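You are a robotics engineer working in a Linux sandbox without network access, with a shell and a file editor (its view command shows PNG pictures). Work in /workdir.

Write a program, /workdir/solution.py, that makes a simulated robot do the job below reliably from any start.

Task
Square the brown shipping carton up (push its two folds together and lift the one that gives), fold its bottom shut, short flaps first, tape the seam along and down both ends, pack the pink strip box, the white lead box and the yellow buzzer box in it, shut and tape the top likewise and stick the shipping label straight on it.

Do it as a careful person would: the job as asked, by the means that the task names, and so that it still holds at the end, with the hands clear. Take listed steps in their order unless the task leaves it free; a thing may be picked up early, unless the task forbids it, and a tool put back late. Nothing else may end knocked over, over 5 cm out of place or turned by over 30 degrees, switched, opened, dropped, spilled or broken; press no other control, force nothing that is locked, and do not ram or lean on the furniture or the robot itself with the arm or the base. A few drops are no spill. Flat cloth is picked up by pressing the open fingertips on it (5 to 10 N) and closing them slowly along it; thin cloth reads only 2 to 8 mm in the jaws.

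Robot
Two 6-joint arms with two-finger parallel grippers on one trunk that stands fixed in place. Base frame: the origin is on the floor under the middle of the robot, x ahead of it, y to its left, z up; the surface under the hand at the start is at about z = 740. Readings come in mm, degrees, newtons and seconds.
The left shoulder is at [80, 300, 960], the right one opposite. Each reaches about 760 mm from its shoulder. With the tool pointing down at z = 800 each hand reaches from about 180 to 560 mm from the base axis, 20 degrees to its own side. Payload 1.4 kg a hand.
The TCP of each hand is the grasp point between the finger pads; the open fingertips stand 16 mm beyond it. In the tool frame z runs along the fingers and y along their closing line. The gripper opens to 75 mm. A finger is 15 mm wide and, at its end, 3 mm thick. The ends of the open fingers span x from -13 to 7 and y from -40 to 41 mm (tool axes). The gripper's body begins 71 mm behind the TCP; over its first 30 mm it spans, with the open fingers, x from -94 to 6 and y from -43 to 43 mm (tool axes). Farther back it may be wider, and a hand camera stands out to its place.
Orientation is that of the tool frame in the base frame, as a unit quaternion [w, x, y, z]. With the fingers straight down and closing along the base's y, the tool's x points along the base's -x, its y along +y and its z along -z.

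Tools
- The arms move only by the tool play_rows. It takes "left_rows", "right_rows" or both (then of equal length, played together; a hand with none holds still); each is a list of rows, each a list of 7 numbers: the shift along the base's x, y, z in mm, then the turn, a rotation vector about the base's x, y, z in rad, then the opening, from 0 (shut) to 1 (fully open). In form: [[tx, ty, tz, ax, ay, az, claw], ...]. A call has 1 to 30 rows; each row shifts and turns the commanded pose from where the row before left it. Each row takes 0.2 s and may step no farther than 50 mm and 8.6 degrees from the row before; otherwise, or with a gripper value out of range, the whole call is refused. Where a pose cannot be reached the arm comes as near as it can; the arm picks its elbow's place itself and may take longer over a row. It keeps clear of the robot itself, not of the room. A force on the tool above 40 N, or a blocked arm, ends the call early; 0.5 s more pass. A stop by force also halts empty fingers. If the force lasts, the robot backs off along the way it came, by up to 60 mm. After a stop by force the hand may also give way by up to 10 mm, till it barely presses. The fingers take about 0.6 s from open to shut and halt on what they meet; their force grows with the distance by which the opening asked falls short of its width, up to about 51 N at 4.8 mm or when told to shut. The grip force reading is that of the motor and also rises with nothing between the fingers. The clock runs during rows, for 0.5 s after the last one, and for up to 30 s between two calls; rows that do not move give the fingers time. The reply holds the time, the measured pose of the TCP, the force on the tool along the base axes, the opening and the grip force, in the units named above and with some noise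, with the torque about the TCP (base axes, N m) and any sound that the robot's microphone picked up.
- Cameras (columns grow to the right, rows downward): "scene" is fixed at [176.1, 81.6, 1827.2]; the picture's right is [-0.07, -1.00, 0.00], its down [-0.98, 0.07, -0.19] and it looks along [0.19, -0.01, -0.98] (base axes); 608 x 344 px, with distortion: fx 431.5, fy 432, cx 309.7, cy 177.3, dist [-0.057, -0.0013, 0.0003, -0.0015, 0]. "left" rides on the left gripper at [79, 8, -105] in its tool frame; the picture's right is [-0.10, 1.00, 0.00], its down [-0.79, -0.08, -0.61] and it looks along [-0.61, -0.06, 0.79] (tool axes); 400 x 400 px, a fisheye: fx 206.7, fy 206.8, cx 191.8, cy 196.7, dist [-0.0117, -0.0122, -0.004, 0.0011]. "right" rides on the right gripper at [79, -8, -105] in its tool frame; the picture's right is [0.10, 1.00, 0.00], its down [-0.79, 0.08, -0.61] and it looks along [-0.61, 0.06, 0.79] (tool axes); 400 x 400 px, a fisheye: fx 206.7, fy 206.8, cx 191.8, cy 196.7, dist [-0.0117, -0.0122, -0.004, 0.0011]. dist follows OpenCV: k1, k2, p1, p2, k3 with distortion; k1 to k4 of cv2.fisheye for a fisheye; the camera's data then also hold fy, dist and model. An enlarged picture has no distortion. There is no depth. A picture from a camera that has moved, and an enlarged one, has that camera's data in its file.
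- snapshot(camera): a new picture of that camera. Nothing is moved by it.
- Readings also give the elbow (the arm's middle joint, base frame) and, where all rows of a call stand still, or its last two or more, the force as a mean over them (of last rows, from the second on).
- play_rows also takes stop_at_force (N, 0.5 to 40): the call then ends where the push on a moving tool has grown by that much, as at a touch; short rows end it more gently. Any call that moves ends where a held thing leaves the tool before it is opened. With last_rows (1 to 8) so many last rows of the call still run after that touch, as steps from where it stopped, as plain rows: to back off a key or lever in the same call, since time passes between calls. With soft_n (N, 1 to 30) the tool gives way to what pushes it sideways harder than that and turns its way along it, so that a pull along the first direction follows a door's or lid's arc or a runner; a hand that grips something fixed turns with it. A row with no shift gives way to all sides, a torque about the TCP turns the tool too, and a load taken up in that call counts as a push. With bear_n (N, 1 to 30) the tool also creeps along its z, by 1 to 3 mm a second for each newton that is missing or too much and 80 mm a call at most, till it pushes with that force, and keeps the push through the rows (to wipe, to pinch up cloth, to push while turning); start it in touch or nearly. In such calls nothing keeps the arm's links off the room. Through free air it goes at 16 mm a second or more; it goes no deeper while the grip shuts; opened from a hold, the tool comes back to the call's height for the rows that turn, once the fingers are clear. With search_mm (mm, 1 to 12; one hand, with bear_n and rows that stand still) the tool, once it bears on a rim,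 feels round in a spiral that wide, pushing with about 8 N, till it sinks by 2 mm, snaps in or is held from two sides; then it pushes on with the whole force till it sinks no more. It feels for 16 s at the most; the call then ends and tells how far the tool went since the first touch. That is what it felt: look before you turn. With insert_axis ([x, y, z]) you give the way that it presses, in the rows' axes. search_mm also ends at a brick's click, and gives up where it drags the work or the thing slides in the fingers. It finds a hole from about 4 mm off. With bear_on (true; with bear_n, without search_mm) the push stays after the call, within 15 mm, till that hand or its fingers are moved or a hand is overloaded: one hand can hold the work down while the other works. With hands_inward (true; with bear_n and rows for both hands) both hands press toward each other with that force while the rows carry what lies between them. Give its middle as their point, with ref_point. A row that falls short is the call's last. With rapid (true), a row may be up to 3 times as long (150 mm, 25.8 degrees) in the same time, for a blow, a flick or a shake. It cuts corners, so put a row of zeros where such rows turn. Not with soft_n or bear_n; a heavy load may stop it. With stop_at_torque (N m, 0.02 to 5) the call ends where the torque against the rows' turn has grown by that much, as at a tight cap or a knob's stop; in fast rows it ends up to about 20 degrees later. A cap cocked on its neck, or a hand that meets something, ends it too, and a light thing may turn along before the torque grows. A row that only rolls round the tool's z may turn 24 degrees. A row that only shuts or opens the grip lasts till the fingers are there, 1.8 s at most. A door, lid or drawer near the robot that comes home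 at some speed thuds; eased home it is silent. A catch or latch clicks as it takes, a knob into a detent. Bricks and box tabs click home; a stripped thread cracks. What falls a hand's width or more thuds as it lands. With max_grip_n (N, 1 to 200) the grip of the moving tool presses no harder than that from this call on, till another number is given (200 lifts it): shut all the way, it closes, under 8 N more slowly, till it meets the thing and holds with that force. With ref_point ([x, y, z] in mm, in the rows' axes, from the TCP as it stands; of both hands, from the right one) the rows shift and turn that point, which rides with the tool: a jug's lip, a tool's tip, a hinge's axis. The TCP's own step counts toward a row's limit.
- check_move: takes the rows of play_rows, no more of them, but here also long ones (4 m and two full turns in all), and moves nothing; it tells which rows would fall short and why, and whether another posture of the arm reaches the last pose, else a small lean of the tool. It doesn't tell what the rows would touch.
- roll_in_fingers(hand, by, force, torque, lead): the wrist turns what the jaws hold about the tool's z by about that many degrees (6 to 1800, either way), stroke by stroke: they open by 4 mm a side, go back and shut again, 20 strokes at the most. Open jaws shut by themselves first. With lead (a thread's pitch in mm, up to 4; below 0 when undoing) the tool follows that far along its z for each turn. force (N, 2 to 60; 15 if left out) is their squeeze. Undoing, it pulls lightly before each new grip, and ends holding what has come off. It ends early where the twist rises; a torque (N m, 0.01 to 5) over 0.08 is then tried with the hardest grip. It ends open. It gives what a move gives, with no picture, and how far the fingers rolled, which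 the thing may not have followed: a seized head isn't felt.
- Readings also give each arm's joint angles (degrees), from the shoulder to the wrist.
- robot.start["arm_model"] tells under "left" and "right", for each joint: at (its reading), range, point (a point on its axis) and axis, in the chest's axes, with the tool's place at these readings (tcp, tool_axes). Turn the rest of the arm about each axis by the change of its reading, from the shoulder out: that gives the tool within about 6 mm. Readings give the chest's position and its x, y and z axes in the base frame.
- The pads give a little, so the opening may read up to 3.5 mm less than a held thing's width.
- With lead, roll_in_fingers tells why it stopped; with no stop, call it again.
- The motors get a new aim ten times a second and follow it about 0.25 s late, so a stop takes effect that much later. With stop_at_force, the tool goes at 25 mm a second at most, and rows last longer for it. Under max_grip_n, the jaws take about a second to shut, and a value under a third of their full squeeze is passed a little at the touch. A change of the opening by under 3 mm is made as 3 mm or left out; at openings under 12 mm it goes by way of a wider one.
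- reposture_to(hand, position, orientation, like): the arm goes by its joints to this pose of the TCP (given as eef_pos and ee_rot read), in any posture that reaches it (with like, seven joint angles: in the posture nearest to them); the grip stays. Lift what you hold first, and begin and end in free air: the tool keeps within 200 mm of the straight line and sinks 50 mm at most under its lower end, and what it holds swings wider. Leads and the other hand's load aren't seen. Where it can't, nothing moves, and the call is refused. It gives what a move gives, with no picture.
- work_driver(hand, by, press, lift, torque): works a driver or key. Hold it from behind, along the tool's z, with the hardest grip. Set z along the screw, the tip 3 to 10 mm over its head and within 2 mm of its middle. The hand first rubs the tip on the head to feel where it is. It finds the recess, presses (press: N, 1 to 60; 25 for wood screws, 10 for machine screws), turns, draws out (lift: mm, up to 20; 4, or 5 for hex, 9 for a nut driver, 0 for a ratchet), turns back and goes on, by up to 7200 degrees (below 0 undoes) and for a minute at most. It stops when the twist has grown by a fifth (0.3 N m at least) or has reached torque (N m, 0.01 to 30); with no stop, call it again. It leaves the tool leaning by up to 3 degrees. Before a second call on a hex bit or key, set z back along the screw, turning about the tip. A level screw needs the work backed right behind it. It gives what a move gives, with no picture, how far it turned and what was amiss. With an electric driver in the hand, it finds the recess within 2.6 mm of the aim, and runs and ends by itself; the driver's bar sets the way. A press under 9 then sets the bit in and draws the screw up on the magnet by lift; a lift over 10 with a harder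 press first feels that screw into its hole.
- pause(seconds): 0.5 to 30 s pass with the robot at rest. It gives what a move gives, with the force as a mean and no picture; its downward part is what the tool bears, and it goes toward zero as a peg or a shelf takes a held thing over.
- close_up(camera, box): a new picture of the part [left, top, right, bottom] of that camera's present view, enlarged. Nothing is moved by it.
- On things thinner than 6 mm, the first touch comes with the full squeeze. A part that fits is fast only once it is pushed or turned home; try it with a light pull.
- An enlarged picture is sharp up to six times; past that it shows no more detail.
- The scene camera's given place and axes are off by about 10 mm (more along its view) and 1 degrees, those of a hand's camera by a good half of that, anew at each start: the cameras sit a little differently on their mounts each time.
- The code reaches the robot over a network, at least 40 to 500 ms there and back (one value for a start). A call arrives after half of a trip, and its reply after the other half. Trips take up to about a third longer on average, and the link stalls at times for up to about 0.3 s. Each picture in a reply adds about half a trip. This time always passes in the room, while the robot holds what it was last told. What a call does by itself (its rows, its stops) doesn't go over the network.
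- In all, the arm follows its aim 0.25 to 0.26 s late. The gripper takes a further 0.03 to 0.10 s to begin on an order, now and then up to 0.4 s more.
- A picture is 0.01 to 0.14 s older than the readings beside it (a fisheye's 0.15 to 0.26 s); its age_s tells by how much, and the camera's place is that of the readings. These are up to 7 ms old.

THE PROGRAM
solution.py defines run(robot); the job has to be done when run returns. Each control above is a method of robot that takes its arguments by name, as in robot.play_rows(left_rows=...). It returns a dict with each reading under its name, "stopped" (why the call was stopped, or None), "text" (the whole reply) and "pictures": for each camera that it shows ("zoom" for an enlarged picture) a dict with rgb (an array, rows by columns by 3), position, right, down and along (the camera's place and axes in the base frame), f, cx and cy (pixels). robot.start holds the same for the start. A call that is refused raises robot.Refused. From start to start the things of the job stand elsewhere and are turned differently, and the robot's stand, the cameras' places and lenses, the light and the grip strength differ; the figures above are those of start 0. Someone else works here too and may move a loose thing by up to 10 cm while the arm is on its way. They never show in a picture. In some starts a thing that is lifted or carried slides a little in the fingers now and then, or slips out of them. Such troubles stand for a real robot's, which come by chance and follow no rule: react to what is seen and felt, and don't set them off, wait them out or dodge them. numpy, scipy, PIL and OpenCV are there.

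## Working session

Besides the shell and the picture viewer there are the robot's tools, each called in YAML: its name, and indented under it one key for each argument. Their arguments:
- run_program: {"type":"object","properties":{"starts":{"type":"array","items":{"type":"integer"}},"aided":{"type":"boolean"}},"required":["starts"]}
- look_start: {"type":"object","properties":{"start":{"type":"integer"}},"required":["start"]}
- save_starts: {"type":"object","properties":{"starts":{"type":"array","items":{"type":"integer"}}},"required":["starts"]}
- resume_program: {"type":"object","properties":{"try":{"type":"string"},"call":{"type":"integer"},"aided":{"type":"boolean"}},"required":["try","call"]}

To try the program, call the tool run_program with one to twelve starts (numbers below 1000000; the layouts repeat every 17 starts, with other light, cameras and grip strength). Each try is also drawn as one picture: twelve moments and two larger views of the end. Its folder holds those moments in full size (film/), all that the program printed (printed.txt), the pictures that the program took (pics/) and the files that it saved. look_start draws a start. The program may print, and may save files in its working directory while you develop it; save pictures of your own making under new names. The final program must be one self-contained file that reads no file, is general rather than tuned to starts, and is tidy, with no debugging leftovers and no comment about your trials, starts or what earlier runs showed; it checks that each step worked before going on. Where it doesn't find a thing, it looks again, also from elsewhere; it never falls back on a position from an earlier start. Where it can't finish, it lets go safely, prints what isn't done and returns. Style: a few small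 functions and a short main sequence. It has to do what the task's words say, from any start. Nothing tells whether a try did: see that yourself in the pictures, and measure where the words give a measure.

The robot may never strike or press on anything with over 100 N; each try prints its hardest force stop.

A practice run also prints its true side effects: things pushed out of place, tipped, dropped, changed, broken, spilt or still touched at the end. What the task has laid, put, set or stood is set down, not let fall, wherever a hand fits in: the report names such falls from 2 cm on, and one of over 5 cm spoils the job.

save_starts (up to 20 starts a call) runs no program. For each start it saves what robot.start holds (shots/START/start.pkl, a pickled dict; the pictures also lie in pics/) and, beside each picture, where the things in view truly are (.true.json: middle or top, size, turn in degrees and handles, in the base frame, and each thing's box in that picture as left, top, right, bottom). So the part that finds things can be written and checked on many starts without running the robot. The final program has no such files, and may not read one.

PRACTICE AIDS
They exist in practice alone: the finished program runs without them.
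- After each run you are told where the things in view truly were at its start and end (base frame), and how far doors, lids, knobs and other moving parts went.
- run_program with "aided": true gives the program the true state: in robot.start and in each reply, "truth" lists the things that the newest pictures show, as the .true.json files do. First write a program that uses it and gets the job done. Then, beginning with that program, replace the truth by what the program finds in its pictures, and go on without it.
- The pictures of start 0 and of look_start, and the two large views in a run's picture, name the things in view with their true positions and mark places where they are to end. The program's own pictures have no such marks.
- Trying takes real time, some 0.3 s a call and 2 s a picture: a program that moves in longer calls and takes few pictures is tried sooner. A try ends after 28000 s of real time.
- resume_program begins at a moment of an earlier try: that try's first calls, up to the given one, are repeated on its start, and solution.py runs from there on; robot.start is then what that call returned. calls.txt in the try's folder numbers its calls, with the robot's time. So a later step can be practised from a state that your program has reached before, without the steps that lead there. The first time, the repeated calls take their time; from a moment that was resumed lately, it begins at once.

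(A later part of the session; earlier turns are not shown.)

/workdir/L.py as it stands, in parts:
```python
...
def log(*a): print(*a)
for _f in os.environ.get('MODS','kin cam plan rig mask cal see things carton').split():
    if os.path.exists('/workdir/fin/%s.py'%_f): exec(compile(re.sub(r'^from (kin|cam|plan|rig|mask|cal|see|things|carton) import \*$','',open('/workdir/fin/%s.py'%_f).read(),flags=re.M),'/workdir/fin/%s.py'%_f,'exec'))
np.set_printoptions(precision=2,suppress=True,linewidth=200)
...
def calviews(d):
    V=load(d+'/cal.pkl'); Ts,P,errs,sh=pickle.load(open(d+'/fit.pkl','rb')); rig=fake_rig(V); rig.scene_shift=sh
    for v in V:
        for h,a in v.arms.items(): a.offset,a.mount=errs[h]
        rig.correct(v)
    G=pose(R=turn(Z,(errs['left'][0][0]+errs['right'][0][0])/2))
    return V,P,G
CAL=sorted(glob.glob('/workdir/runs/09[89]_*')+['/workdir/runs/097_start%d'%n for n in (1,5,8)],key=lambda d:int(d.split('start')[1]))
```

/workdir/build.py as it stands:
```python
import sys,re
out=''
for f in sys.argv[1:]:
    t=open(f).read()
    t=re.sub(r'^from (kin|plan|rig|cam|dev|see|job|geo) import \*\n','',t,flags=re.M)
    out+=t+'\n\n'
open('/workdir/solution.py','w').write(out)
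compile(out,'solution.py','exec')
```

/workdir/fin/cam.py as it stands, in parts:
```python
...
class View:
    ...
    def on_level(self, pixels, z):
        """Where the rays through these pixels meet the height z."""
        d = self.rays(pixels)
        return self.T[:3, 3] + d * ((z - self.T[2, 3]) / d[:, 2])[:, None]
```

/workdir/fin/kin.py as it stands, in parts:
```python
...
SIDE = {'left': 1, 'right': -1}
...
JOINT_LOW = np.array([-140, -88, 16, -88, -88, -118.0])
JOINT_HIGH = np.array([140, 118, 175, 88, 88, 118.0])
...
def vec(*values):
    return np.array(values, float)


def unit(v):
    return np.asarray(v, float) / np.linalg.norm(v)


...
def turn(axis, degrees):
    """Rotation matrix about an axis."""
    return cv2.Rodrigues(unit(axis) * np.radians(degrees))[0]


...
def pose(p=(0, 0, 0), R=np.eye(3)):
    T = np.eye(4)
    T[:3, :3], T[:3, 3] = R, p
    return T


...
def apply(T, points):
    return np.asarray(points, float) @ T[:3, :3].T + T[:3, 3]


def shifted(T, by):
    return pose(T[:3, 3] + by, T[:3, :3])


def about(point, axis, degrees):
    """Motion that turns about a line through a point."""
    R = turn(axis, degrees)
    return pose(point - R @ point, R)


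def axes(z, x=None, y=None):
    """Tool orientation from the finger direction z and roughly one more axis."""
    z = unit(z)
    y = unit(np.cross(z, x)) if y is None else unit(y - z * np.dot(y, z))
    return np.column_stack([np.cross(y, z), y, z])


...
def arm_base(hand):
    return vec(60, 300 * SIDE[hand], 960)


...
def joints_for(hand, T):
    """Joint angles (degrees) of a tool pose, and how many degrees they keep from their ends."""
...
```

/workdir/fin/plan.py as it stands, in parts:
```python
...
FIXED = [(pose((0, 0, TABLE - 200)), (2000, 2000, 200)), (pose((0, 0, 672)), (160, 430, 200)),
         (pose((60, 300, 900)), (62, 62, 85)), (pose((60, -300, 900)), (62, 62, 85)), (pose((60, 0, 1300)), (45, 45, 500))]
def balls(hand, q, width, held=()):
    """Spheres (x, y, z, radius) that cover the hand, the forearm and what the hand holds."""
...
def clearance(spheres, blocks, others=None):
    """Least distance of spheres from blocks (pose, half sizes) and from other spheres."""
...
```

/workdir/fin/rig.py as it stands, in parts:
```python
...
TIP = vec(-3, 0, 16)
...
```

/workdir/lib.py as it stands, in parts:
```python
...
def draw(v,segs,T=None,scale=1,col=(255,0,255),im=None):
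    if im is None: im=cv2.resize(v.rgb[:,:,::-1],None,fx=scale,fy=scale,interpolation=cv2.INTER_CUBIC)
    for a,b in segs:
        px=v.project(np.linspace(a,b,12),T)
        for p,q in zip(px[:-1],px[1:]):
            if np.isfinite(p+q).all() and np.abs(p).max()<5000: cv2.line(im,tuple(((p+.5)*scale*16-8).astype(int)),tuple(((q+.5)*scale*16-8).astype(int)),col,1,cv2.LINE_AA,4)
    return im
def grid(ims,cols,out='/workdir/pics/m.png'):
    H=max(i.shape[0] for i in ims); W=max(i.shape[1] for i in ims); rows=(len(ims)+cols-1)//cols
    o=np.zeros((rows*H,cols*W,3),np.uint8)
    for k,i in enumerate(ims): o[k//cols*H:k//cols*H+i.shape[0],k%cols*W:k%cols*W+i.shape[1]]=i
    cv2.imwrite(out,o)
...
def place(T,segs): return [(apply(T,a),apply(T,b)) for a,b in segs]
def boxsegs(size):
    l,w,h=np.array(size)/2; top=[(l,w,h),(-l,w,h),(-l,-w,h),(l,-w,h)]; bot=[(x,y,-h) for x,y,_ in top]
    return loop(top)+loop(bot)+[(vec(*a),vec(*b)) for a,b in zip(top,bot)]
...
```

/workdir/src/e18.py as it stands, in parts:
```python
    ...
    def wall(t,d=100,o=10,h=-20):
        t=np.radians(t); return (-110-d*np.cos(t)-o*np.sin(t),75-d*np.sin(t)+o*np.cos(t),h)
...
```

```bash
cd /workdir && cat src/e16.py src/e15.py; for r in 091 092 094; do echo "## $r"; grep -v -E "^(up|corner|top|end|edge|down|tilt|pull) " runs/${r}_start0/log.txt | cut -c1-150 | head -48; done
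```

```text
def run(robot):
    rig,ex=begin(robot); rng=np.random.default_rng(2); out=[]
    for h in ('right','left'):
        o='left' if h=='right' else 'right'
        rig.swing({o:chain(o,vec(50*SIDE[o],0,95,80,0,0))[0],h:chain(h,vec(-20*SIDE[h],10,95,70,0,0))[0]}); q0=joints_for(h,rig.arms[h].sent)[0]; n=0
        while n<450:
            q=rng.uniform(JOINT_LOW+3,JOINT_HIGH-3); q[0]=rng.uniform(-85,50)*SIDE[h]
            T=chain(h,q)[0]; P=apply(T,HAND_PTS)
            if not(T[2,2]<0.1 and 745<T[2,3]<1080 and 90<P[:,0].min()<230 and P[:,2].min()>735 and T[0,3]>170): continue
            if np.abs(joints_for(h,T)[0]-q).max()>1: continue
            c=float(rng.integers(2)); prev=rig.arms[h].sent; rows=[]
            for s in np.linspace(0,1,7)[1:]:
                B=chain(h,q0+s*(q-q0))[0]; rows.append(np.r_[B[:3,3]-prev[:3,3],rotvec(B[:3,:3]@prev[:3,:3].T),c].tolist()); prev=B
            try: out.append((h,q,c,robot.check_move(**{h+'_rows':rows})['text'])); n+=1
            except robot.Refused as e: pass
    pickle.dump(out,open('chk.pkl','wb')); log(len(out))
def run(robot):
    rig,ex=begin(robot,'046_start0/ck_sq'); L,R=rig.arms['left'],rig.arms['right']
    K,th,T=ctruth(rig); S=pose((385,-25,918),turn(Z,-90)); u=S[:3,0]
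    stand0(rig,K,th,S); save(rig,'stood')
    hold_back(rig,S,8); ctruth(rig,'both'); shot(rig,'both',at=(380,0,900),size=200)
    rig.grip({'left':40/75}); rig.move({'left':[shifted(L.aim,-35*u+40*Z),shifted(L.aim,-90*u+60*Z),shifted(L.aim,-160*u+50*Z)]})
    K,th,T=ctruth(rig,'handed'); B=apply(K,cparts(th)['c back wall'][1]); log('back',apply(inv(S),B))
    S=shifted(S,u*apply(inv(S),B)[0])
    if th<20 or K[2,1]>-.97: return
    save(rig,'held',S=S,th=th)
    fold_a(rig,S,th); save(rig,'a',S=S); fold_b(rig,S); save(rig,'b',S=S)
## 091
    th=87 bB=90 bT=1 fB=90 lB=90 lT=-1 | c [417.    1.5 818.4] yaw -86.7 uz 0.00 v [-1.   -0.06 -0.  ] 
under t415 l at [315.4  49.8 897.5] err [-1.2  3.9 -7. ] 1.5deg F [-0.1 -0.2  1.4] w 59.8
   under th=87 bB=90 bT=1 fB=90 lB=90 lT=-1 | c [417.    1.5 818.4] yaw -86.7 uz 0.00 v [-1.   -0.06 -0.  ] 
   26 th=87 bB=90 bT=1 fB=90 fT=2 lB=90 lT=-1 | c [417.    1.5 818.4] yaw -86.7 uz 0.00 v [-1.   -0.06 -0.  ] 
   0 th=87 bB=90 bT=1 fB=90 fT=-6 lB=90 lT=-1 | c [454.1   3.9 831.6] yaw -83.8 uz -0.00 v [-0.92 -0.1   0.37] 
shut t418 l at [386.2  51.5 947.8] err [1.1 1.7 3. ] 0.9deg F [-3.   1.7  0. ] w 2.6
   hang th=87 bB=90 bT=1 fB=90 lB=90 lT=-1 | c [363.3  95.  794.7] yaw -88.7 uz -0.02 v [ 0.   -0.02  1.  ] 
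hang t423 l at [450.5 148.3 905.6] err [-1.5 -1.7 -0.4] 0.7deg F [ 4.7 -1.2  1.2] w 2.6
   stood th=87 bB=90 bT=1 fB=90 fT=-4 lB=90 lT=-1 | c [363.8  92.  792.4] yaw -88.8 uz 0.00 v [-0.  0.  1.] 
CHECKPOINT upright call 328
    th=87 bB=90 bT=1 fB=90 fT=-4 lB=90 lT=-1 | c [363.8  92.  792.4] yaw -88.8 uz 0.00 v [-0.  0.  1.] 
white margin 37.509411594589075
grip t438 l at [345.3 408.1 773. ] err [-0.5 -0.4 -2.3] 0.5deg F [-1.1 -0.3  2.8] w 54.0
lift t440 l at [351.  410.3 832.9] err [ 5.3  1.8 -2.4] 0.9deg F [ 0.6  0.  -2.7] w 54.0
over t445 l at [371.8 112.4 974.3] err [0.4 0.1 1. ] 0.4deg F [-1.3  0.1 -3.3] w 54.0
z130 t449 l at [373.2 111.9 911.8] err [-0.1 -0.5 -1.5] 0.2deg F [ 1.3  1.2 -2.2] w 54.0
    th=87 bB=90 bT=1 fB=90 fT=-4 lB=90 lT=-1 | c [363.8  92.  792.3] yaw -88.8 uz -0.00 v [-0. -0.  1.] 
z85 t450 l at [384.3 112.7 868.1] err [ 0.9  0.1 -0.2] 0.2deg F [-3.6  2.9 -0.7] w 54.0
    th=87 bB=90 bT=1 fB=90 fT=-4 lB=90 lT=-1 rB=90 | c [363.8  92.  792.3] yaw -88.8 uz 0.00 v [0. 0. 1.] 
z48 t453 l at [394.6 113.8 831.9] err [1.2 0.9 0.6] 0.4deg F [-0.2  0.6  0.8] w 54.0
    th=87 bB=90 bT=1 fB=90 fT=-4 lB=90 lT=-1 rB=90 | c [363.8  92.  792.3] yaw -88.8 uz 0.00 v [0. 0. 1.] 
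z20 t455 l at [394.6 112.7 804.1] err [ 1.3 -0.2  0.8] 0.6deg F [-4.1  1.5 -0.3] w 54.0
    th=87 bB=90 bT=1 fB=90 fT=-4 lB=90 lT=-1 rB=90 | c [363.8  92.  792.3] yaw -88.8 uz 0.00 v [0. 0. 1.] 
z-2 t456 l at [398.6 109.8 794.9] err [ 5.3 -3.  13.6] 2.1deg F [-0.7  1.5  5.7] w 54.0
    th=87 bB=90 bT=1 fB=90 fT=-4 lB=90 lT=-1 rB=90 | c [368.   94.  793.7] yaw -90.5 uz 0.00 v [ 0.02 -0.    1.  ] 
white [-34.4  25.9 -77. ] 92.0 4
    th=87 bB=90 bT=1 fT=-4 lB=90 lT=-1 | c [372.6  94.  792.3] yaw -90.3 uz -0.00 v [-0. -0.  1.] 
    th=87 bB=90 bT=1 fT=-4 lB=90 lT=-1 | c [372.6  94.  792.3] yaw -90.3 uz -0.00 v [-0. -0.  1.] 
yellow margin 55.63622341046786
grip t477 l at [468.7 445.4 772.8] err [4.3 1.4 3.6] 1.0deg F [ 0.1  0.  -0.2] w 34.4
lift t478 l at [471.3 446.4 828.9] err [ 6.9  2.4 -0.4] 1.2deg F [-0.8  0.  -3. ] w 34.2
over t483 l at [379.9  67.  965.5] err [-0.5  0.2 -1.8] 0.7deg F [-0.6  0.8  1. ] w 34.2
z130 t488 l at [382.8  66.7 906.3] err [ 0.3 -0.1 -1. ] 0.2deg F [-4.6  3.  -1.7] w 34.2
    th=87 bB=90 bT=1 fB=90 fT=-4 lT=-1 rB=90 | c [372.5  94.  792.4] yaw -90.3 uz -0.00 v [ 0. -0.  1.] 
z85 t492 l at [393.8  66.7 861.6] err [ 1.4  0.  -0.7] 0.3deg F [-2.1  1.4 -0.3] w 34.2
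    th=87 bB=90 bT=1 fB=90 fT=-4 lT=-1 rB=90 | c [372.5  94.  792.3] yaw -90.3 uz 0.00 v [0. 0. 1.] 
z48 t495 l at [403.9  65.7 821.3] err [ 1.5 -0.9 -4. ] 0.4deg F [ 2.7 -1.1 -1.6] w 34.2
    th=87 bB=90 bT=1 fB=90 fT=-4 lB=90 rB=90 | c [372.5  94.  792.3] yaw -90.3 uz 0.00 v [-0.  0.  1.] 
z20 t499 l at [404.4  62.2 813.4] err [ 2.  -4.4 16.1] 1.4deg F [-2.2  0.5 14.6] w 33.2
    th=87 bB=90 bT=1 fB=90 fT=-4 lB=90 rB=90 | c [373.   94.3 792.3] yaw -90.0 uz 0.00 v [-0.  0.  1.] 
z-2 t501 l at [405.1  62.1 814. ] err [ 2.7 -4.6 38.7] 1.5deg F [-3.8  2.5 20.5] w 33.2
    th=87 bB=90 bT=1 fB=90 fT=-4 lB=90 rB=90 | c [373.   93.5 792.3] yaw -90.0 uz 0.00 v [-0.  0.  1.] 
yellow [ 61.9  27.7 -69. ] -87.0 90
    th=87 bB=90 bT=1 fT=-4 lT=-2 rB=90 | c [377.5  96.  792.3] yaw -88.8 uz 0.00 v [-0.  0.  1.] 
    th=87 bB=90 bT=1 fT=-4 lT=-2 rB=90 | c [377.5  96.  792.3] yaw -88.8 uz 0.00 v [-0.  0.  1.] 
pink margin 46.74293385066619
grip t518 l at [418.9 270.5 772.9] err [ 2.4 -0.1 -0. ] 0.6deg F [-2.9  0.3  1.3] w 51.2
lift t519 l at [420.7 270.3 830.7] err [ 4.2 -0.2 -2.2] 1.2deg F [-0.1 -0.2 -2.3] w 51.2
## 092
    th=87 bT=-1 fT=-6 lB=90 rB=90 | c [351.5  47.5 792.3] yaw -84.7 uz 0.00 v [0. 0. 1.] 
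   short th=87 bT=-1 fB=90 fT=-6 lB=90 lT=39 rB=90 rT=45 | c [352.   48.  792.3] yaw -84.3 uz -0.00 v [-0. -0.  1.] 
   short th=87 bB=90 fB=90 fT=-6 lB=90 lT=128 rB=90 rT=119 | c [351.2  47.7 792.3] yaw -84.2 uz -0.00 v [-0. -0.  1.] 
short t569 l at [342.  116.2 822.1] err [-2.7 -3.9 -3.8] 0.8deg F [-0.3 -2.5  4.7] w 0.0
short t569 r at [359.1 -15.3 827.6] err [0.8 9.8 1.7] 2.7deg F [-1.1  1.1  5.3] w 0.0
   short free th=87 bT=-1 fB=90 fT=-6 lB=90 lT=67 rB=90 rT=63 | c [351.2  47.7 792.3] yaw -84.2 uz 0.00 v [-0.  0.  1.] 
CHECKPOINT shorts call 468
pinch t582 l at [416.8 159.9 898.3] err [-0.5  1.  -1.6] 0.4deg F [-2.6 -2.3  1.2] w 2.8
   dragged th=87 bT=-1 fB=90 lB=90 lT=67 rB=90 rT=63 | c [398.9 -33.  792.4] yaw -89.3 uz -0.00 v [-0. -0.  1.] 
dragged t586 l at [484.4  69.9 896.7] err [-2.6  0.9 -3.2] 1.0deg F [-6.2  0.9 -0.3] w 2.6
   bridge th=87 bB=90 bT=-1 fB=90 lB=90 lT=96 rB=90 rT=113 | c [399.4 -33.1 792.5] yaw -89.4 uz -0.00 v [-0. -0.  1.] 
bridge t599 l at [485.5  68.9 897.1] err [-1.5 -0.1 -2.9] 1.0deg F [-5.6  0.6  0.7] w 2.8
bridge t599 r at [350.6   7.  852.1] err [-6.1 -2.1 -6. ] 1.7deg F [1.3 0.  5.5] w 0.0
   40 th=87 bB=90 bT=-1 fB=90 fT=39 lT=98 rB=90 rT=114 | c [399.3 -31.5 792.4] yaw -87.0 uz -0.00 v [-0. -0.  1.] 
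40 t603 l at [442.9  72.6 884.6] err [ 4.9  1.1 -2. ] 1.3deg F [-0.1  0.4  4.2] w 2.8
40 t603 r at [350.7   7.8 849.9] err [-6.  -1.3 -8.2] 1.6deg F [0.7 0.1 5.9] w 0.0
   76 th=87 bB=90 bT=-1 fB=90 fT=68 lT=89 rB=90 rT=87 | c [398.8 -32.  792.5] yaw -87.1 uz 0.00 v [-0.  0.  1.] 
76 t608 l at [427.1  71.  862. ] err [ 5.7 -0.3 -1.4] 1.1deg F [ 3.  -0.3  4.9] w 2.8
76 t608 r at [353.7 -63.5 953.4] err [-4.  -0.6 -2.7] 0.9deg F [ 0.3  0.9 -2.6] w 0.0
CHECKPOINT rolled call 496
    th=87 bB=90 bT=-1 fB=90 fT=68 lT=89 rB=90 rT=87 | c [398.8 -32.  792.5] yaw -87.1 uz 0.00 v [-0.  0.  1.] 
   a11 th=87 bB=90 bT=4 fB=90 fT=69 lT=89 rB=90 rT=87 | c [398.5 -31.5 792.5] yaw -86.8 uz 0.00 v [-0.  0.  1.] 
   a35 th=87 bB=90 bT=17 fB=90 fT=70 lT=89 rB=90 rT=88 | c [399.3 -30.2 792.5] yaw -86.5 uz 0.00 v [0. 0. 1.] 
   a64 th=87 bB=90 bT=28 fB=90 fT=69 lT=89 rB=90 rT=88 | c [386.3 -32.5 792.5] yaw -89.1 uz 0.00 v [-0.  0.  1.] 
   cover th=87 bB=90 bT=28 fB=90 fT=70 lT=89 rB=90 rT=88 | c [383.5 -33.2 792.4] yaw -89.4 uz -0.00 v [ 0. -0.  1.] 
UNREACHABLE left [403.9  96.1 863.8] (array([-15. ,  38.8, 155.5, -92.3, -53.7,  80.9]), np.float64(-4.281331084771793))
   out th=87 bB=90 bT=28 fB=90 fT=80 lT=89 rB=90 rT=89 | c [371.4 -38.  792.4] yaw -88.8 uz 0.00 v [-0.  0.  1.] 
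   shut th=87 bB=90 bT=28 fB=90 fT=90 lT=90 rB=90 rT=90 | c [360.8 -43.  792.4] yaw -88.6 uz 0.00 v [-0.  0.  1.] 
   sprung th=87 bB=90 bT=28 fB=90 fT=48 lT=89 rB=90 rT=88 | c [355.8 -45.7 792.4] yaw -89.0 uz -0.00 v [0. 0. 1.] 
CHECKPOINT sprung call 525
slide -34.66704141284428 72.27893895373758
   clamped th=87 bB=90 bT=28 fB=90 fT=48 lT=89 rB=90 rT=88 | c [355.3 -43.  792.4] yaw -89.7 uz 0.00 v [0. 0. 1.] 
   slid th=87 bB=90 bT=28 fB=90 fT=48 lT=89 rB=90 rT=88 | c [419.9  14.5 796.2] yaw -39.3 uz 0.04 v [-0.03  0.02  1.  ] 
slid t653 l at [295.5  45.3 793.8] err [-26.7  12.  -20.4] 6.9deg F [-14.6  12.2   4.4] w 0.0
slid t653 r at [ 465.3 -125.8  839.6] err [-27.1  25.3  21.8] 11.3deg F [-6.   1.9  4. ] w 0.0
   free th=87 bB=90 bT=28 fB=90 fT=48 lT=89 rB=90 rT=88 | c [419.1   9.  792.6] yaw -41.4 uz -0.00 v [0. 0. 1.] 
plan [410. -60. 843.] -42.599999999999994
CHECKPOINT turned call 539
## 094
    th=87 bB=90 bT=-1 fB=90 fT=68 lB=90 lT=89 rB=90 rT=87 | c [398.8 -32.  792.5] yaw -87.1 uz 0.00 v [-0.  0.  1.] 
   a-3 got -10 th=87 bB=90 fB=90 fT=69 lB=90 lT=89 rB=90 rT=87 | c [398.7 -32.  792.5] yaw -87.0 uz 0.00 v [-0.  0.  1.] 
[-4.3 -1.4 -1.6] [ 0.  -0.  -0.6  0.4  0.1  0. ]
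   a5 got -8 th=87 bB=90 bT=2 fB=90 fT=69 lB=90 lT=89 rB=90 rT=87 | c [398.6 -32.  792.5] yaw -87.0 uz 0.00 v [-0.  0.  1.] 
[-6.1 -1.7 -0.3] [-0.1 -0.  -0.8 -0.5  0.1  0. ]
   a13 got -6 th=87 bB=90 bT=4 fB=90 fT=69 lB=90 lT=89 rB=90 rT=87 | c [398.5 -31.5 792.5] yaw -86.8 uz 0.00 v [-0.  0.  1.] 
[-8.  -3.1 -1. ] [-0.4 -0.  -1.  -2.1 -0.3 -0.3]
   a21 got -2 th=87 bB=90 bT=7 fB=90 fT=69 lB=90 lT=89 rB=90 rT=88 | c [398.7 -31.  792.5] yaw -86.6 uz 0.00 v [0. 0. 1.] 
[-9.1 -4.   1.1] [-0.5 -0.  -1.  -4.5 -1.3 -1. ]
   a28 got 2 th=87 bB=90 bT=11 fB=90 fT=69 lB=90 lT=89 rB=90 rT=88 | c [399.3 -30.2 792.5] yaw -86.4 uz 0.00 v [0. 0. 1.] 
[-11.   -5.1   2.6] [-0.6 -0.  -1.  -7.2 -2.5 -1.6]
   a34 got 4 th=87 bB=90 bT=13 fB=90 fT=70 lB=90 lT=89 rB=90 rT=88 | c [400.4 -29.2 792.5] yaw -86.4 uz 0.00 v [0. 0. 1.] 
[-10.5  -4.4   3.8] [-0.9  0.4 -1.2 -9.8 -3.8 -2.3]
   a38 got 17 th=87 bB=90 bT=28 fB=90 fT=70 lB=90 lT=89 rT=88 | c [400.5 -29.  792.5] yaw -86.3 uz 0.00 v [0. 0. 1.] 
[-11.7  -5.8   4.5] [ -0.9   0.5  -1.2 -11.5  -4.9  -2.4]
   a40 got 31 th=87 bB=90 bT=41 fB=90 fT=70 lB=90 lT=89 rT=88 | c [402.1 -27.5 792.6] yaw -86.0 uz 0.00 v [0. 0. 1.] 
[-11.2  -5.3   4.2] [ -0.9   0.5  -1.2 -11.7  -5.3  -2.4]
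   a48 got 32 th=87 bB=90 bT=40 fB=90 fT=70 lB=90 lT=89 rT=88 | c [402.6 -26.5 792.4] yaw -85.9 uz -0.00 v [0. 0. 1.] 
[-9.  -4.1  3.3] [-0.5  0.7 -1.  -4.  -2.4 -0.8]
   a58 got 41 th=87 bB=90 bT=48 fB=90 fT=70 lB=90 lT=89 rT=89 | c [402.5 -26.5 792.4] yaw -85.9 uz -0.00 v [0. 0. 1.] 
[-9.5 -3.4  3.8] [-0.5  1.  -1.  -5.4 -3.5 -1.3]
   a66 got 53 th=87 bB=90 bT=60 fB=90 fT=70 lB=90 lT=89 rT=89 | c [402.5 -26.5 792.3] yaw -85.9 uz -0.00 v [ 0. -0.  1.] 
[-8.8 -3.4  5. ] [-0.5  1.  -1.  -6.8 -4.5 -1.6]
    th=87 bB=90 bT=60 fB=90 fT=70 lB=90 lT=89 rT=89 | c [402.5 -26.5 792.3] yaw -85.9 uz -0.00 v [ 0. -0.  1.] 
   cover th=87 bB=90 bT=66 fB=90 fT=70 lB=90 lT=89 rT=89 | c [402.5 -26.5 792.3] yaw -85.9 uz -0.00 v [ 0. -0.  1.] 
   out th=87 bB=90 bT=67 fB=90 fT=70 lB=90 lT=89 rT=89 | c [403.1 -26.5 792.3] yaw -85.4 uz -0.00 v [ 0. -0.  1.] 
shut t636 r at [395.  -15.2 864.2] err [-8.2 12.7  6.6] 4.4deg F [-1.8  0.4 18.5] w 39.6
   shut th=87 bB=90 bT=90 fB=90 fT=90 lB=90 lT=90 rT=90 | c [404.1 -26.5 792.3] yaw -85.4 uz -0.00 v [ 0. -0.  1.] 
   sprung th=87 bT=46 fB=90 fT=46 lB=90 lT=89 rB=90 rT=89 | c [404.3 -27.  792.3] yaw -85.2 uz -0.00 v [ 0. -0.  1.] 
CHECKPOINT sprung call 535
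   caged th=87 bB=90 bT=46 fT=46 lB=90 lT=89 rB=90 rT=89 | c [412.7 -25.5 792.3] yaw -81.5 uz -0.00 v [ 0. -0.  1.] 
caged t649 l at [463.7  96.3 822.7] err [ 3.   5.3 -2.9] 0.9deg F [ 7.2  7.3 -0.9] w 56.2
caged t649 r at [ 346.5 -144.4  825.8] err [ 3.9 -0.8  0.2] 0.6deg F [ -6.8 -10.1   4.4] w 53.6
LOOSE stopped in row 1 (right hand): the held thing left the tool; the commanded pose is now the measured one
   slid th=88 bB=90 bT=46 fT=46 lB=90 lT=89 rB=90 rT=89 | c [408.5 -55.5 792.4] yaw -34.1 uz -0.00 v [0. 0. 1.] 
slid t653 l at [372.1  59.6 827.2] err [-0.9 -7.   1.7] 2.5deg F [ 3.2  3.9 -1.8] w 56.0
slid t653 r at [ 435.4 -177.2  826.6] err [-8.1  9.6  1.2] 2.9deg F [-3.3 -3.   0.4] w 54.8
   free th=88 bT=46 fB=90 fT=46 lB=90 lT=89 rB=90 rT=89 | c [408.5 -55.5 792.4] yaw -34.1 uz 0.00 v [0. 0. 1.] 
plan [410. -60. 843.] -40.0
CHECKPOINT turned call 548
{'name': 'red tape gun', 'centre': [394.0, -400.0, 769.0], 'size': [307.0, 125.0, 58.0], 'yaw': 60.0, 'tilt': 0, 'foot_top_z': [740.0, 798.0], 'handle
B gun ([406.0, -405.0, 809.0], 61.0, 0) mine [ 396.2 -399.9  808.3] roller [ 510.2 -302.1  808.5] err [ 1.8  0.6 -0.5] F [ 0.8 -0.4 -7. ] [] []
true gun ([635.0, -201.0, 917.0], 146.0, 90) mine [ 618.7 -199.2  906.5] roller [ 528.  -139.6  802.6] err [-8.9  2.8 -5.4] F [-0.2 -0.4 -6.2] [] []
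   covered th=87 bT=86 fB=90 fT=90 lT=90 rB=90 rT=90 | c [409.  -55.5 792.3] yaw -34.0 uz 0.00 v [-0.  0.  1.] 
CHECKPOINT ready call 571
    th=87 bT=86 fB=90 fT=90 lT=90 rB=90 rT=90 | c [409.  -55.5 792.3] yaw -34.0 uz 0.00 v [-0.  0.  1.] 
    th=88 bT=90 fB=90 fT=90 lT=90 rB=90 rT=90 | c [409.3 -55.5 792.3] yaw -34.0 uz 0.00 v [-0. -0.  1.] 
CHECKPOINT half call 589
```

```bash
cd /workdir && cat > fin/hands.py <<'EOF'
from rig import *

ROLLER = vec(141.5, -50.5, 0)
SHORT_FOLD = [(150, 40, 52, 26, 15), (105, 40, 52, 26, 15), (85, 40, 50, 26, 15), (70, 38, 44, 28, 15), (60, 22, 24, 32, 8), (56, 8, -3, 38, 3), (60, 0, -27, 42, 0)]


def tool(p, z, x=None, y=None, point=TIP):
    """Tool pose with the fingertips at p and the fingers along z."""
    R = axes(z, x=x, y=y)
    return pose(np.asarray(p, float) - R @ point, R)


def slanted(azimuth, tilt):
    """The direction that leans from straight down toward an azimuth."""
    return turn(Z, azimuth) @ turn(Y, -tilt) @ -Z


def aimed(p, azimuth, tilt, roll=0):
    fingers = slanted(azimuth, tilt)
    return tool(p, fingers, x=turn(fingers, roll) @ -Z)


def azimuth_of(v):
    return np.degrees(np.arctan2(v[1], v[0]))


def natural(hand, p, tilt):
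    """The hand leaning away from its shoulder."""
    return aimed(p, azimuth_of(p - arm_base(hand)), tilt)


def seam_frame(x, y, z, swivel=0):
    """Frame of a carton's opening: x along the seam to the right, y away from the robot."""
    return pose((x, y, z), turn(Z, swivel - 90))


def end_tool(S, hand, p, slope, lean=0):
    """A hand that reaches in from its own end of the opening S, jaws across the seam; p's x counts toward that end."""
    end = -SIDE[hand]
    R = turn(X, lean) @ axes(slanted(0, -end * slope), x=vec(end, 0, -1))
    return S @ pose(vec(*p) * (end, 1, 1) - R @ TIP, R)


def fold_tools(F, angle, out=0, up=0):
    """Both hands on the two folds of the lying carton, whose walls stand at this angle; F lies under its lower wall."""
    a, right = np.radians(angle), -np.degrees(np.arctan(0.58 + angle / 300))
    return {'left': F @ tool((-114 - out, 0, up), slanted(0, 35), x=-Y),
            'right': F @ tool((110 + 150 * np.cos(a) + out, 0, 4 + 150 * np.sin(a) + up), slanted(0, right), x=-Y, point=TIP + (0, 9, 0))}


def lip_tool(S, off, deep=22):
    """The left hand's jaws round the upper flap of a lying carton, coming from above and from the left."""
    along, across = turn(X, -28) @ -Z, turn(X, -28) @ Y
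    return S @ pose((-50, 77, 77) + along * deep + across * off, axes(along * np.cos(0.66) + X * np.sin(0.66), x=-X))


def hang_tool(S):
    """The left hand that holds the standing carton by its far flap."""
    return S @ pose((-50, 77, 55), axes(slanted(0, 38), x=-X))


def wall_tool(S, angle, off=10, z=-20):
    """The left hand's far finger outside the left wall, which stands at this angle."""
    p = vec(-110, 75, z) + turn(Z, angle) @ (-100, off, 0)
    return end_tool(S, 'left', (-p[0], p[1] - 38, z), 48)


def flap_tool(S, angle=0, height=54, out=88):
    """The left hand's fingers astride the far flap, which is folded by this angle."""
    return about(apply(S, (0, 77, 0)), S[:3, 0], angle) @ end_tool(S, 'left', (out, 77, height), 69)


def bridge_tool(S, p):
    """The right hand lying over both short flaps."""
    return S @ tool(p, slanted(194, 47), x=turn(Z, 14) @ (-1, 0, 1))


def near_tool(S, angle, height):
    """The open right hand's near fingertip on the near flap, which is folded by this angle."""
    return end_tool(S, 'right', vec(-25, -39, 0) + turn(X, -angle) @ (0, -5, height), 34)


def corner_tool(S, hand, out=0):
    """Open jaws round an upright edge of the carton: the far left one or the near right one."""
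    end, swivel = -SIDE[hand], azimuth_of(S[:3, 1])
    outward = unit((end, -end, 0))
    azimuth, twist = (45 - 0.75 * swivel, 12 - 0.5 * swivel) if hand == 'left' else (20 - 0.6 * swivel, -8)
    return S @ tool(vec(end * 114, -end * 79, -26) + outward * (out - 21), slanted(azimuth_of(-outward) + azimuth, 48), y=-turn(Z, twist + 90) @ outward)


def clamp_tool(K, hand, out=0):
    """Open fingertips on an end wall of the carton whose middle is K."""
    end = -SIDE[hand]
    R = turn(X, -33) @ axes((-end * np.cos(0.244), np.sin(0.244), 0), x=Y)
    return K @ pose(vec(end * (114 + out), -25, 8) - R @ TIP, R)


def gun_at(S, along, height, lean):
    """Pose of the tape gun whose roller is at this place over the seam and which runs to the left."""
    R = turn(Y, lean) @ np.column_stack([-Z, X, -Y])
    return S @ pose((along, 0, height) - R @ ROLLER, R)


def side_tool(S, p):
    """The left hand reaching onto the carton from its far side."""
    return aimed(apply(S, p), azimuth_of(S[:3, 1]) - 150, 55, -60)


def box_grip(size, off, tilt, deep=17):
    return tool((-off, 0, size[2] / 2 - deep), slanted(0, tilt), x=X)


def label_grip(azimuth, pitch, deep=14):
    return tool((deep - 57, 0, 0), slanted(azimuth, 90 - pitch), y=Z)


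GRIP_TO_TURN = tool((-58, -17, -6), slanted(0, 25), x=-X, point=np.zeros(3))
GRIP_TO_TAPE = tool((-42, -17, -5), slanted(0, 15), x=X, point=np.zeros(3))
EOF
sed -i "s/(kin|cam|plan|rig|mask|cal|see|things|carton)/[a-z]+/; s/'kin cam plan rig mask cal see things carton'/'kin cam plan rig mask cal see things carton hands'/" L.py
sed -i "s/(kin|plan|rig|cam|dev|see|job|geo)/[a-z]+/" build.py
cat > m1.py <<'EOF'
from L import *
def mm(h,poses,w=0):
    r=[joints_for(h,T) for T in poses]; k=int(np.argmin([m for _,m in r])); q=r[k][0]; j=int(np.argmin(np.minimum(q-JOINT_LOW,JOINT_HIGH-q)))
    c=min(clearance(balls(h,q,w)[2:],FIXED[1:]) for q,_ in r)
    return '%4.0f(j%d,%d)%s'%(r[k][1],j,k,'c%-3.0f'%c if c<15 else '    ')
TAPE=[(140,-52,25),(126,-16,25),(132,22,24),(92,14,22),(5,14,18),(-25,14,6),(-60,14,-10),(-92,14,-25),(-104,14,-30),(-120,22,-38),(-138,16,-48),(-134,-22,-55),(-126,-56,-55),(-132,-58,-28),(-160,-72,-25)]
def lying(x,y): return seam_frame(x-50.5,y,819)@pose(R=turn(X,90))
def stages(x,y=None):
    o={}
    F=seam_frame(x,70,740)
    for h in SIDE: o['sq '+h]=(h,[fold_tools(F,a)[h] for a in (0,45,86)])
    S=lying(x,0); o['lip']=('left',[shifted(lip_tool(S,8,-30),25*Y),lip_tool(S,22)],60)
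    for z in (918,843):
        S=seam_frame(x,-30,z); n='%d '%z
        if z==918:
            o[n+'hang']=('left',[hang_tool(S)]); o[n+'pinch']=('right',[end_tool(S,'right',p,40) for p in ((105,77,105),(52,77,45))])
            o[n+'wall']=('left',[wall_tool(S,a) for a in (35,60,90,122)],75)
        else: o[n+'hang']=('left',[hang_tool(seam_frame(x,100,z))])
        for h in SIDE: o[n+'short '+h]=(h,[end_tool(S,h,s[:3],*s[3:]) for s in SHORT_FOLD])
        o[n+'flap']=('left',[flap_tool(S,0,70,155),flap_tool(S),flap_tool(S,40),flap_tool(S,69),flap_tool(S,66,62,150)])
        o[n+'bridge']=('right',[bridge_tool(S,p) for p in ((40,-30,100),(-52,-44,2))])
        o[n+'near']=('right',[near_tool(S,a,55) for a in (-14,20,66)]+[end_tool(S,'right',(-10,0,3),34)],75)
        for sw,y in ((0,-30),(25,-45),(50,-60)):
            for h in SIDE: o[n+'cage%d '%sw+h]=(h,[corner_tool(seam_frame(x,y,z,sw),h,k) for k in (42,0)],56)
        S=seam_frame(x,-60,z,50); o[n+'tape']=('right',[gun_at(S,*t)@GRIP_TO_TAPE for t in TAPE]); o[n+'cover']=('left',[end_tool(S,'left',(80,0,k),34) for k in (65,3)],75); o[n+'side']=('left',[side_tool(S,p) for p in ((-50,135,25),(10,100,25),(40,50,0))])
    for h in SIDE: o['flip '+h]=(h,[clamp_tool(seam_frame(x,0,z)@pose(R=turn(X,-a)),h,k) for a,z,k in ((0,866,30),(0,866,0),(30,903,0),(60,880,0),(82,819,0),(82,830,25))],55)
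    S=seam_frame(x,100,843)
    for name,(su,sw,off,tilt) in {'white':(-49,30,29,10),'yellow':(57,30,-22,-18),'pink':(0,-31,0,-2)}.items():
        G=S@pose((su,sw,-77),turn(Z,180))@box_grip(BOXES[name],off,tilt); o[name]=('left',[G,shifted(G,85*Z),about(G[:3,3]+190*Z,S[:3,1],min(tilt,-6)-tilt)@shifted(G,190*Z)],55)
    return o
if __name__=='__main__':
    xs=(320,340,360,380,400,420,440); A=[stages(x) for x in xs]; print(' '*18,*['%-14d'%x for x in xs])
    for k in A[0]: print('%-18s'%k,*[mm(*a[k]) for a in A])
EOF
python3 m1.py
```

```text
                   320            340            360            380            400            420            440           
sq left              47(j2,0)       52(j2,0)       53(j4,0)       53(j4,0)       53(j4,0)       53(j4,0)       53(j3,0)    
sq right             47(j2,0)       50(j4,2)       49(j3,1)       47(j3,1)       45(j3,1)       42(j3,1)       39(j3,1)    
lip                   6(j2,1)c-16    5(j2,0)c-5     3(j2,0)c-3     3(j2,0)c2      4(j2,0)c8      4(j2,0)c10     6(j2,0)c11 
918 hang             36(j3,0)       33(j3,0)       30(j3,0)       26(j3,0)       21(j3,0)       15(j3,0)       -5(j2,0)    
918 pinch            12(j3,0)       10(j3,0)        8(j3,0)        4(j3,0)       -0(j3,0)       -8(j3,0)      -24(j3,0)    
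918 wall             34(j2,2)       36(j5,0)       35(j5,0)       35(j5,0)       34(j5,0)       34(j5,0)       34(j5,0)    
918 short left       40(j3,0)       39(j3,0)       39(j3,0)       38(j3,0)       36(j3,0)       35(j3,0)       33(j3,0)    
918 short right      35(j3,0)       35(j3,0)       35(j3,0)       34(j3,0)       34(j3,0)       32(j3,0)       31(j3,0)    
918 flap              5(j2,4)       10(j2,4)       14(j2,4)       18(j2,4)       19(j4,0)       19(j4,0)       16(j3,0)    
918 bridge            1(j5,1)        4(j5,1)        6(j5,1)        8(j5,1)       10(j5,1)       12(j5,1)        9(j3,0)    
918 near             39(j3,1)       38(j3,1)       36(j3,1)       34(j3,1)       32(j3,1)       29(j3,1)       27(j3,1)    
918 cage0 left       26(j5,0)       25(j5,0)       24(j5,0)       23(j5,0)       23(j5,0)       22(j5,0)       21(j5,0)    
918 cage0 right      17(j2,0)c3     20(j2,0)       23(j2,0)       26(j2,0)       30(j2,0)       34(j2,0)       38(j2,0)    
918 cage25 left      42(j5,0)       41(j5,0)       39(j5,0)       38(j5,0)       37(j5,0)       36(j5,0)       35(j5,0)    
918 cage25 right     34(j2,0)       38(j2,0)       42(j4,0)       42(j4,0)       42(j4,0)       42(j4,0)       42(j4,0)    
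918 cage50 left      29(j2,0)       32(j2,0)       36(j2,0)       40(j2,0)       45(j2,0)       49(j4,0)       48(j4,0)    
918 cage50 right     28(j5,0)       28(j5,0)       28(j5,0)       29(j5,0)       29(j5,0)       29(j5,0)       29(j3,0)    
918 tape             23(j4,11)c-74   25(j4,11)c-74   27(j4,0)c-76   28(j4,0)c-59   28(j4,0)c-58   28(j4,0)c-58   28(j4,0)c-58
918 cover            45(j3,0)       46(j3,0)       46(j3,0)       46(j3,0)       46(j3,0)       46(j3,0)       45(j3,0)    
918 side             33(j3,0)       30(j3,0)       26(j3,0)       22(j3,0)       18(j3,0)        9(j3,1)      -15(j2,1)    
843 hang             42(j3,0)       40(j3,0)       37(j3,0)       35(j3,0)       32(j3,0)       28(j3,0)       24(j3,0)    
843 short left       46(j2,6)       50(j2,6)       53(j4,6)       52(j5,0)       51(j5,0)       50(j5,0)       49(j5,0)    
843 short right      41(j2,6)       44(j5,0)       43(j5,0)       42(j5,0)       42(j5,0)       41(j5,0)       40(j5,0)    
843 flap            -19(j3,3)c7    -13(j3,3)       -7(j3,3)       -2(j3,3)        2(j3,3)        6(j3,3)       10(j3,3)    
843 bridge            1(j5,1)        4(j5,1)        6(j5,1)        8(j5,1)       10(j5,1)       12(j5,1)       14(j5,1)    
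843 near             54(j2,0)       55(j3,1)       53(j3,1)       51(j3,1)       48(j3,1)       46(j3,1)       43(j3,2)    
843 cage0 left       26(j5,0)       25(j5,0)       24(j5,0)       23(j5,0)       23(j5,0)       22(j5,0)       21(j5,0)    
843 cage0 right       3(j2,0)c-35    7(j2,0)c-15   11(j2,0)c5     15(j2,0)       20(j2,0)       24(j2,0)       29(j2,0)    
843 cage25 left      35(j2,1)       39(j2,1)       39(j5,0)       38(j5,0)       37(j5,0)       36(j5,0)       35(j5,0)    
843 cage25 right     24(j2,0)       28(j2,0)       33(j2,0)       37(j2,0)       42(j4,0)       42(j4,0)       42(j4,0)    
843 cage50 left      18(j2,0)       23(j2,0)       27(j2,0)       32(j2,0)       36(j2,0)       41(j2,0)       46(j2,0)    
843 cage50 right     28(j5,0)       28(j5,0)       28(j5,0)       29(j5,0)       29(j5,0)       29(j5,0)       29(j5,0)    
843 tape             23(j4,11)c-74   25(j4,11)c-74   27(j4,0)c-76   28(j4,0)c-59   28(j4,0)c-58   28(j4,0)c-58   28(j4,0)c-58
843 cover            45(j2,1)c6     47(j2,1)c13    50(j2,1)       53(j2,1)       56(j2,1)       59(j2,1)       62(j3,0)    
843 side             33(j4,0)       33(j4,0)       33(j4,0)       33(j4,0)       32(j3,0)       27(j3,0)       12(j2,1)    
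flip left            -1(j2,1)c-5     3(j2,1)        8(j2,1)       10(j4,0)       10(j4,0)       10(j4,0)       10(j4,0)    
flip right           -1(j2,1)c-5     3(j2,1)        8(j2,1)       10(j4,0)       10(j4,0)       10(j4,0)       10(j4,0)    
white                14(j3,2)       12(j3,2)       10(j3,2)        8(j3,2)        5(j3,2)        1(j3,2)       -5(j3,2)    
yellow               22(j3,2)       21(j3,2)       18(j3,2)       16(j3,2)       13(j3,2)        9(j3,2)        3(j3,2)    
pink                 17(j3,2)       16(j3,2)       15(j3,2)       14(j3,2)       12(j3,2)       10(j3,2)        8(j3,2)    
```

```bash
cd /workdir && python3 - <<'EOF'
from L import *
ims=[]
for n in (0,5,8,9,16,13):
    V,P,G=calviews(CAL[n]); v=V[0]; print(n,v.T[:3,3].round())
    segs=place(pose((60,0,1070)),boxsegs(vec(2,2,400)))+place(pose((0,0,870)),boxsegs(vec(320,860,1))) if isinstance(place(pose(),boxsegs(vec(2,2,2))),list) else np.concatenate([place(pose((60,0,1070)),boxsegs(vec(2,2,400))),place(pose((0,0,870)),boxsegs(vec(320,860,1)))])
    ims.append(cv2.resize(draw(v,segs),(608,344)))
    if n==8: print(v.on_level([(67,108)],870))
    if n==9: print(v.on_level([(38,203)],870))
grid(ims,3)
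EOF
sed -n '/def load/,$p' lib.py | head -40
```

```text
0 [ 187.   79. 1821.]
5 [  63.  -91. 2133.]
8 [  71. -836. 1829.]
[[-33.04 420.91 870.  ]]
9 [  60. -834. 1132.]
[[-65.87  29.58 870.  ]]
16 [  -20. -1040.  1675.]
13 [ 102.  302. 1839.]
def load(path):
    out=[]
    for d in pickle.load(open(path,'rb')):
        v=View.__new__(View); v.__dict__.update(d); A={}
        for h,a in d['arms'].items(): A[h]=Arm.__new__(Arm); A[h].__dict__.update(a)
        v.arms=A; out.append(v)
    return out
```

```bash
cd /workdir && sed -n '/def lastrun/,/^HP=/p' lib.py | head -30
```

```text
def lastrun(): return sorted(glob.glob('/workdir/runs/*'))[-1]
def draw(v,segs,T=None,scale=1,col=(255,0,255),im=None):
    if im is None: im=cv2.resize(v.rgb[:,:,::-1],None,fx=scale,fy=scale,interpolation=cv2.INTER_CUBIC)
    for a,b in segs:
        px=v.project(np.linspace(a,b,12),T)
        for p,q in zip(px[:-1],px[1:]):
            if np.isfinite(p+q).all() and np.abs(p).max()<5000: cv2.line(im,tuple(((p+.5)*scale*16-8).astype(int)),tuple(((q+.5)*scale*16-8).astype(int)),col,1,cv2.LINE_AA,4)
    return im
def grid(ims,cols,out='/workdir/pics/m.png'):
    H=max(i.shape[0] for i in ims); W=max(i.shape[1] for i in ims); rows=(len(ims)+cols-1)//cols
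    o=np.zeros((rows*H,cols*W,3),np.uint8)
    for k,i in enumerate(ims): o[k//cols*H:k//cols*H+i.shape[0],k%cols*W:k%cols*W+i.shape[1]]=i
    cv2.imwrite(out,o)
def loop(pts): return [(np.array(pts[i],float),np.array(pts[(i+1)%len(pts)],float)) for i in range(len(pts))]
def place(T,segs): return [(apply(T,a),apply(T,b)) for a,b in segs]
def boxsegs(size):
    l,w,h=np.array(size)/2; top=[(l,w,h),(-l,w,h),(-l,-w,h),(l,-w,h)]; bot=[(x,y,-h) for x,y,_ in top]
    return loop(top)+loop(bot)+[(vec(*a),vec(*b)) for a,b in zip(top,bot)]
def shots(run=None):
    out=[]
    for d in pickle.load(open((run or lastrun())+'/shots.pkl','rb')):
        v=View.__new__(View); v.__dict__.update(d); out.append(v)
    return out
def rectify(v,F,x0,x1,y0,y1,s=3,gridmm=20):
    xs=np.arange(x0,x1,1/s); ys=np.arange(y1,y0,-1/s); g=np.stack(np.meshgrid(xs,ys),-1); P=apply(F,np.dstack([g,0*g[...,0]]))
    px=np.nan_to_num(v.project(P),nan=-9).astype(np.float32); im=cv2.remap(v.rgb[:,:,::-1],px[...,0],px[...,1],cv2.INTER_CUBIC)
    for x in range(int(np.ceil(x0/gridmm))*gridmm,int(x1),gridmm):
        cv2.putText(im,str(x),(int((x-x0)*s),10),0,.33,(0,255,255),1)
        for y in range(int(np.ceil(y0/gridmm))*gridmm,int(y1),gridmm):
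            cv2.circle(im,(int((x-x0)*s),int((y1-y)*s)),1,(255,255,0),-1); cv2.putText(im,str(y),(0,int((y1-y)*s)),0,.33,(0,255,255),1)
```

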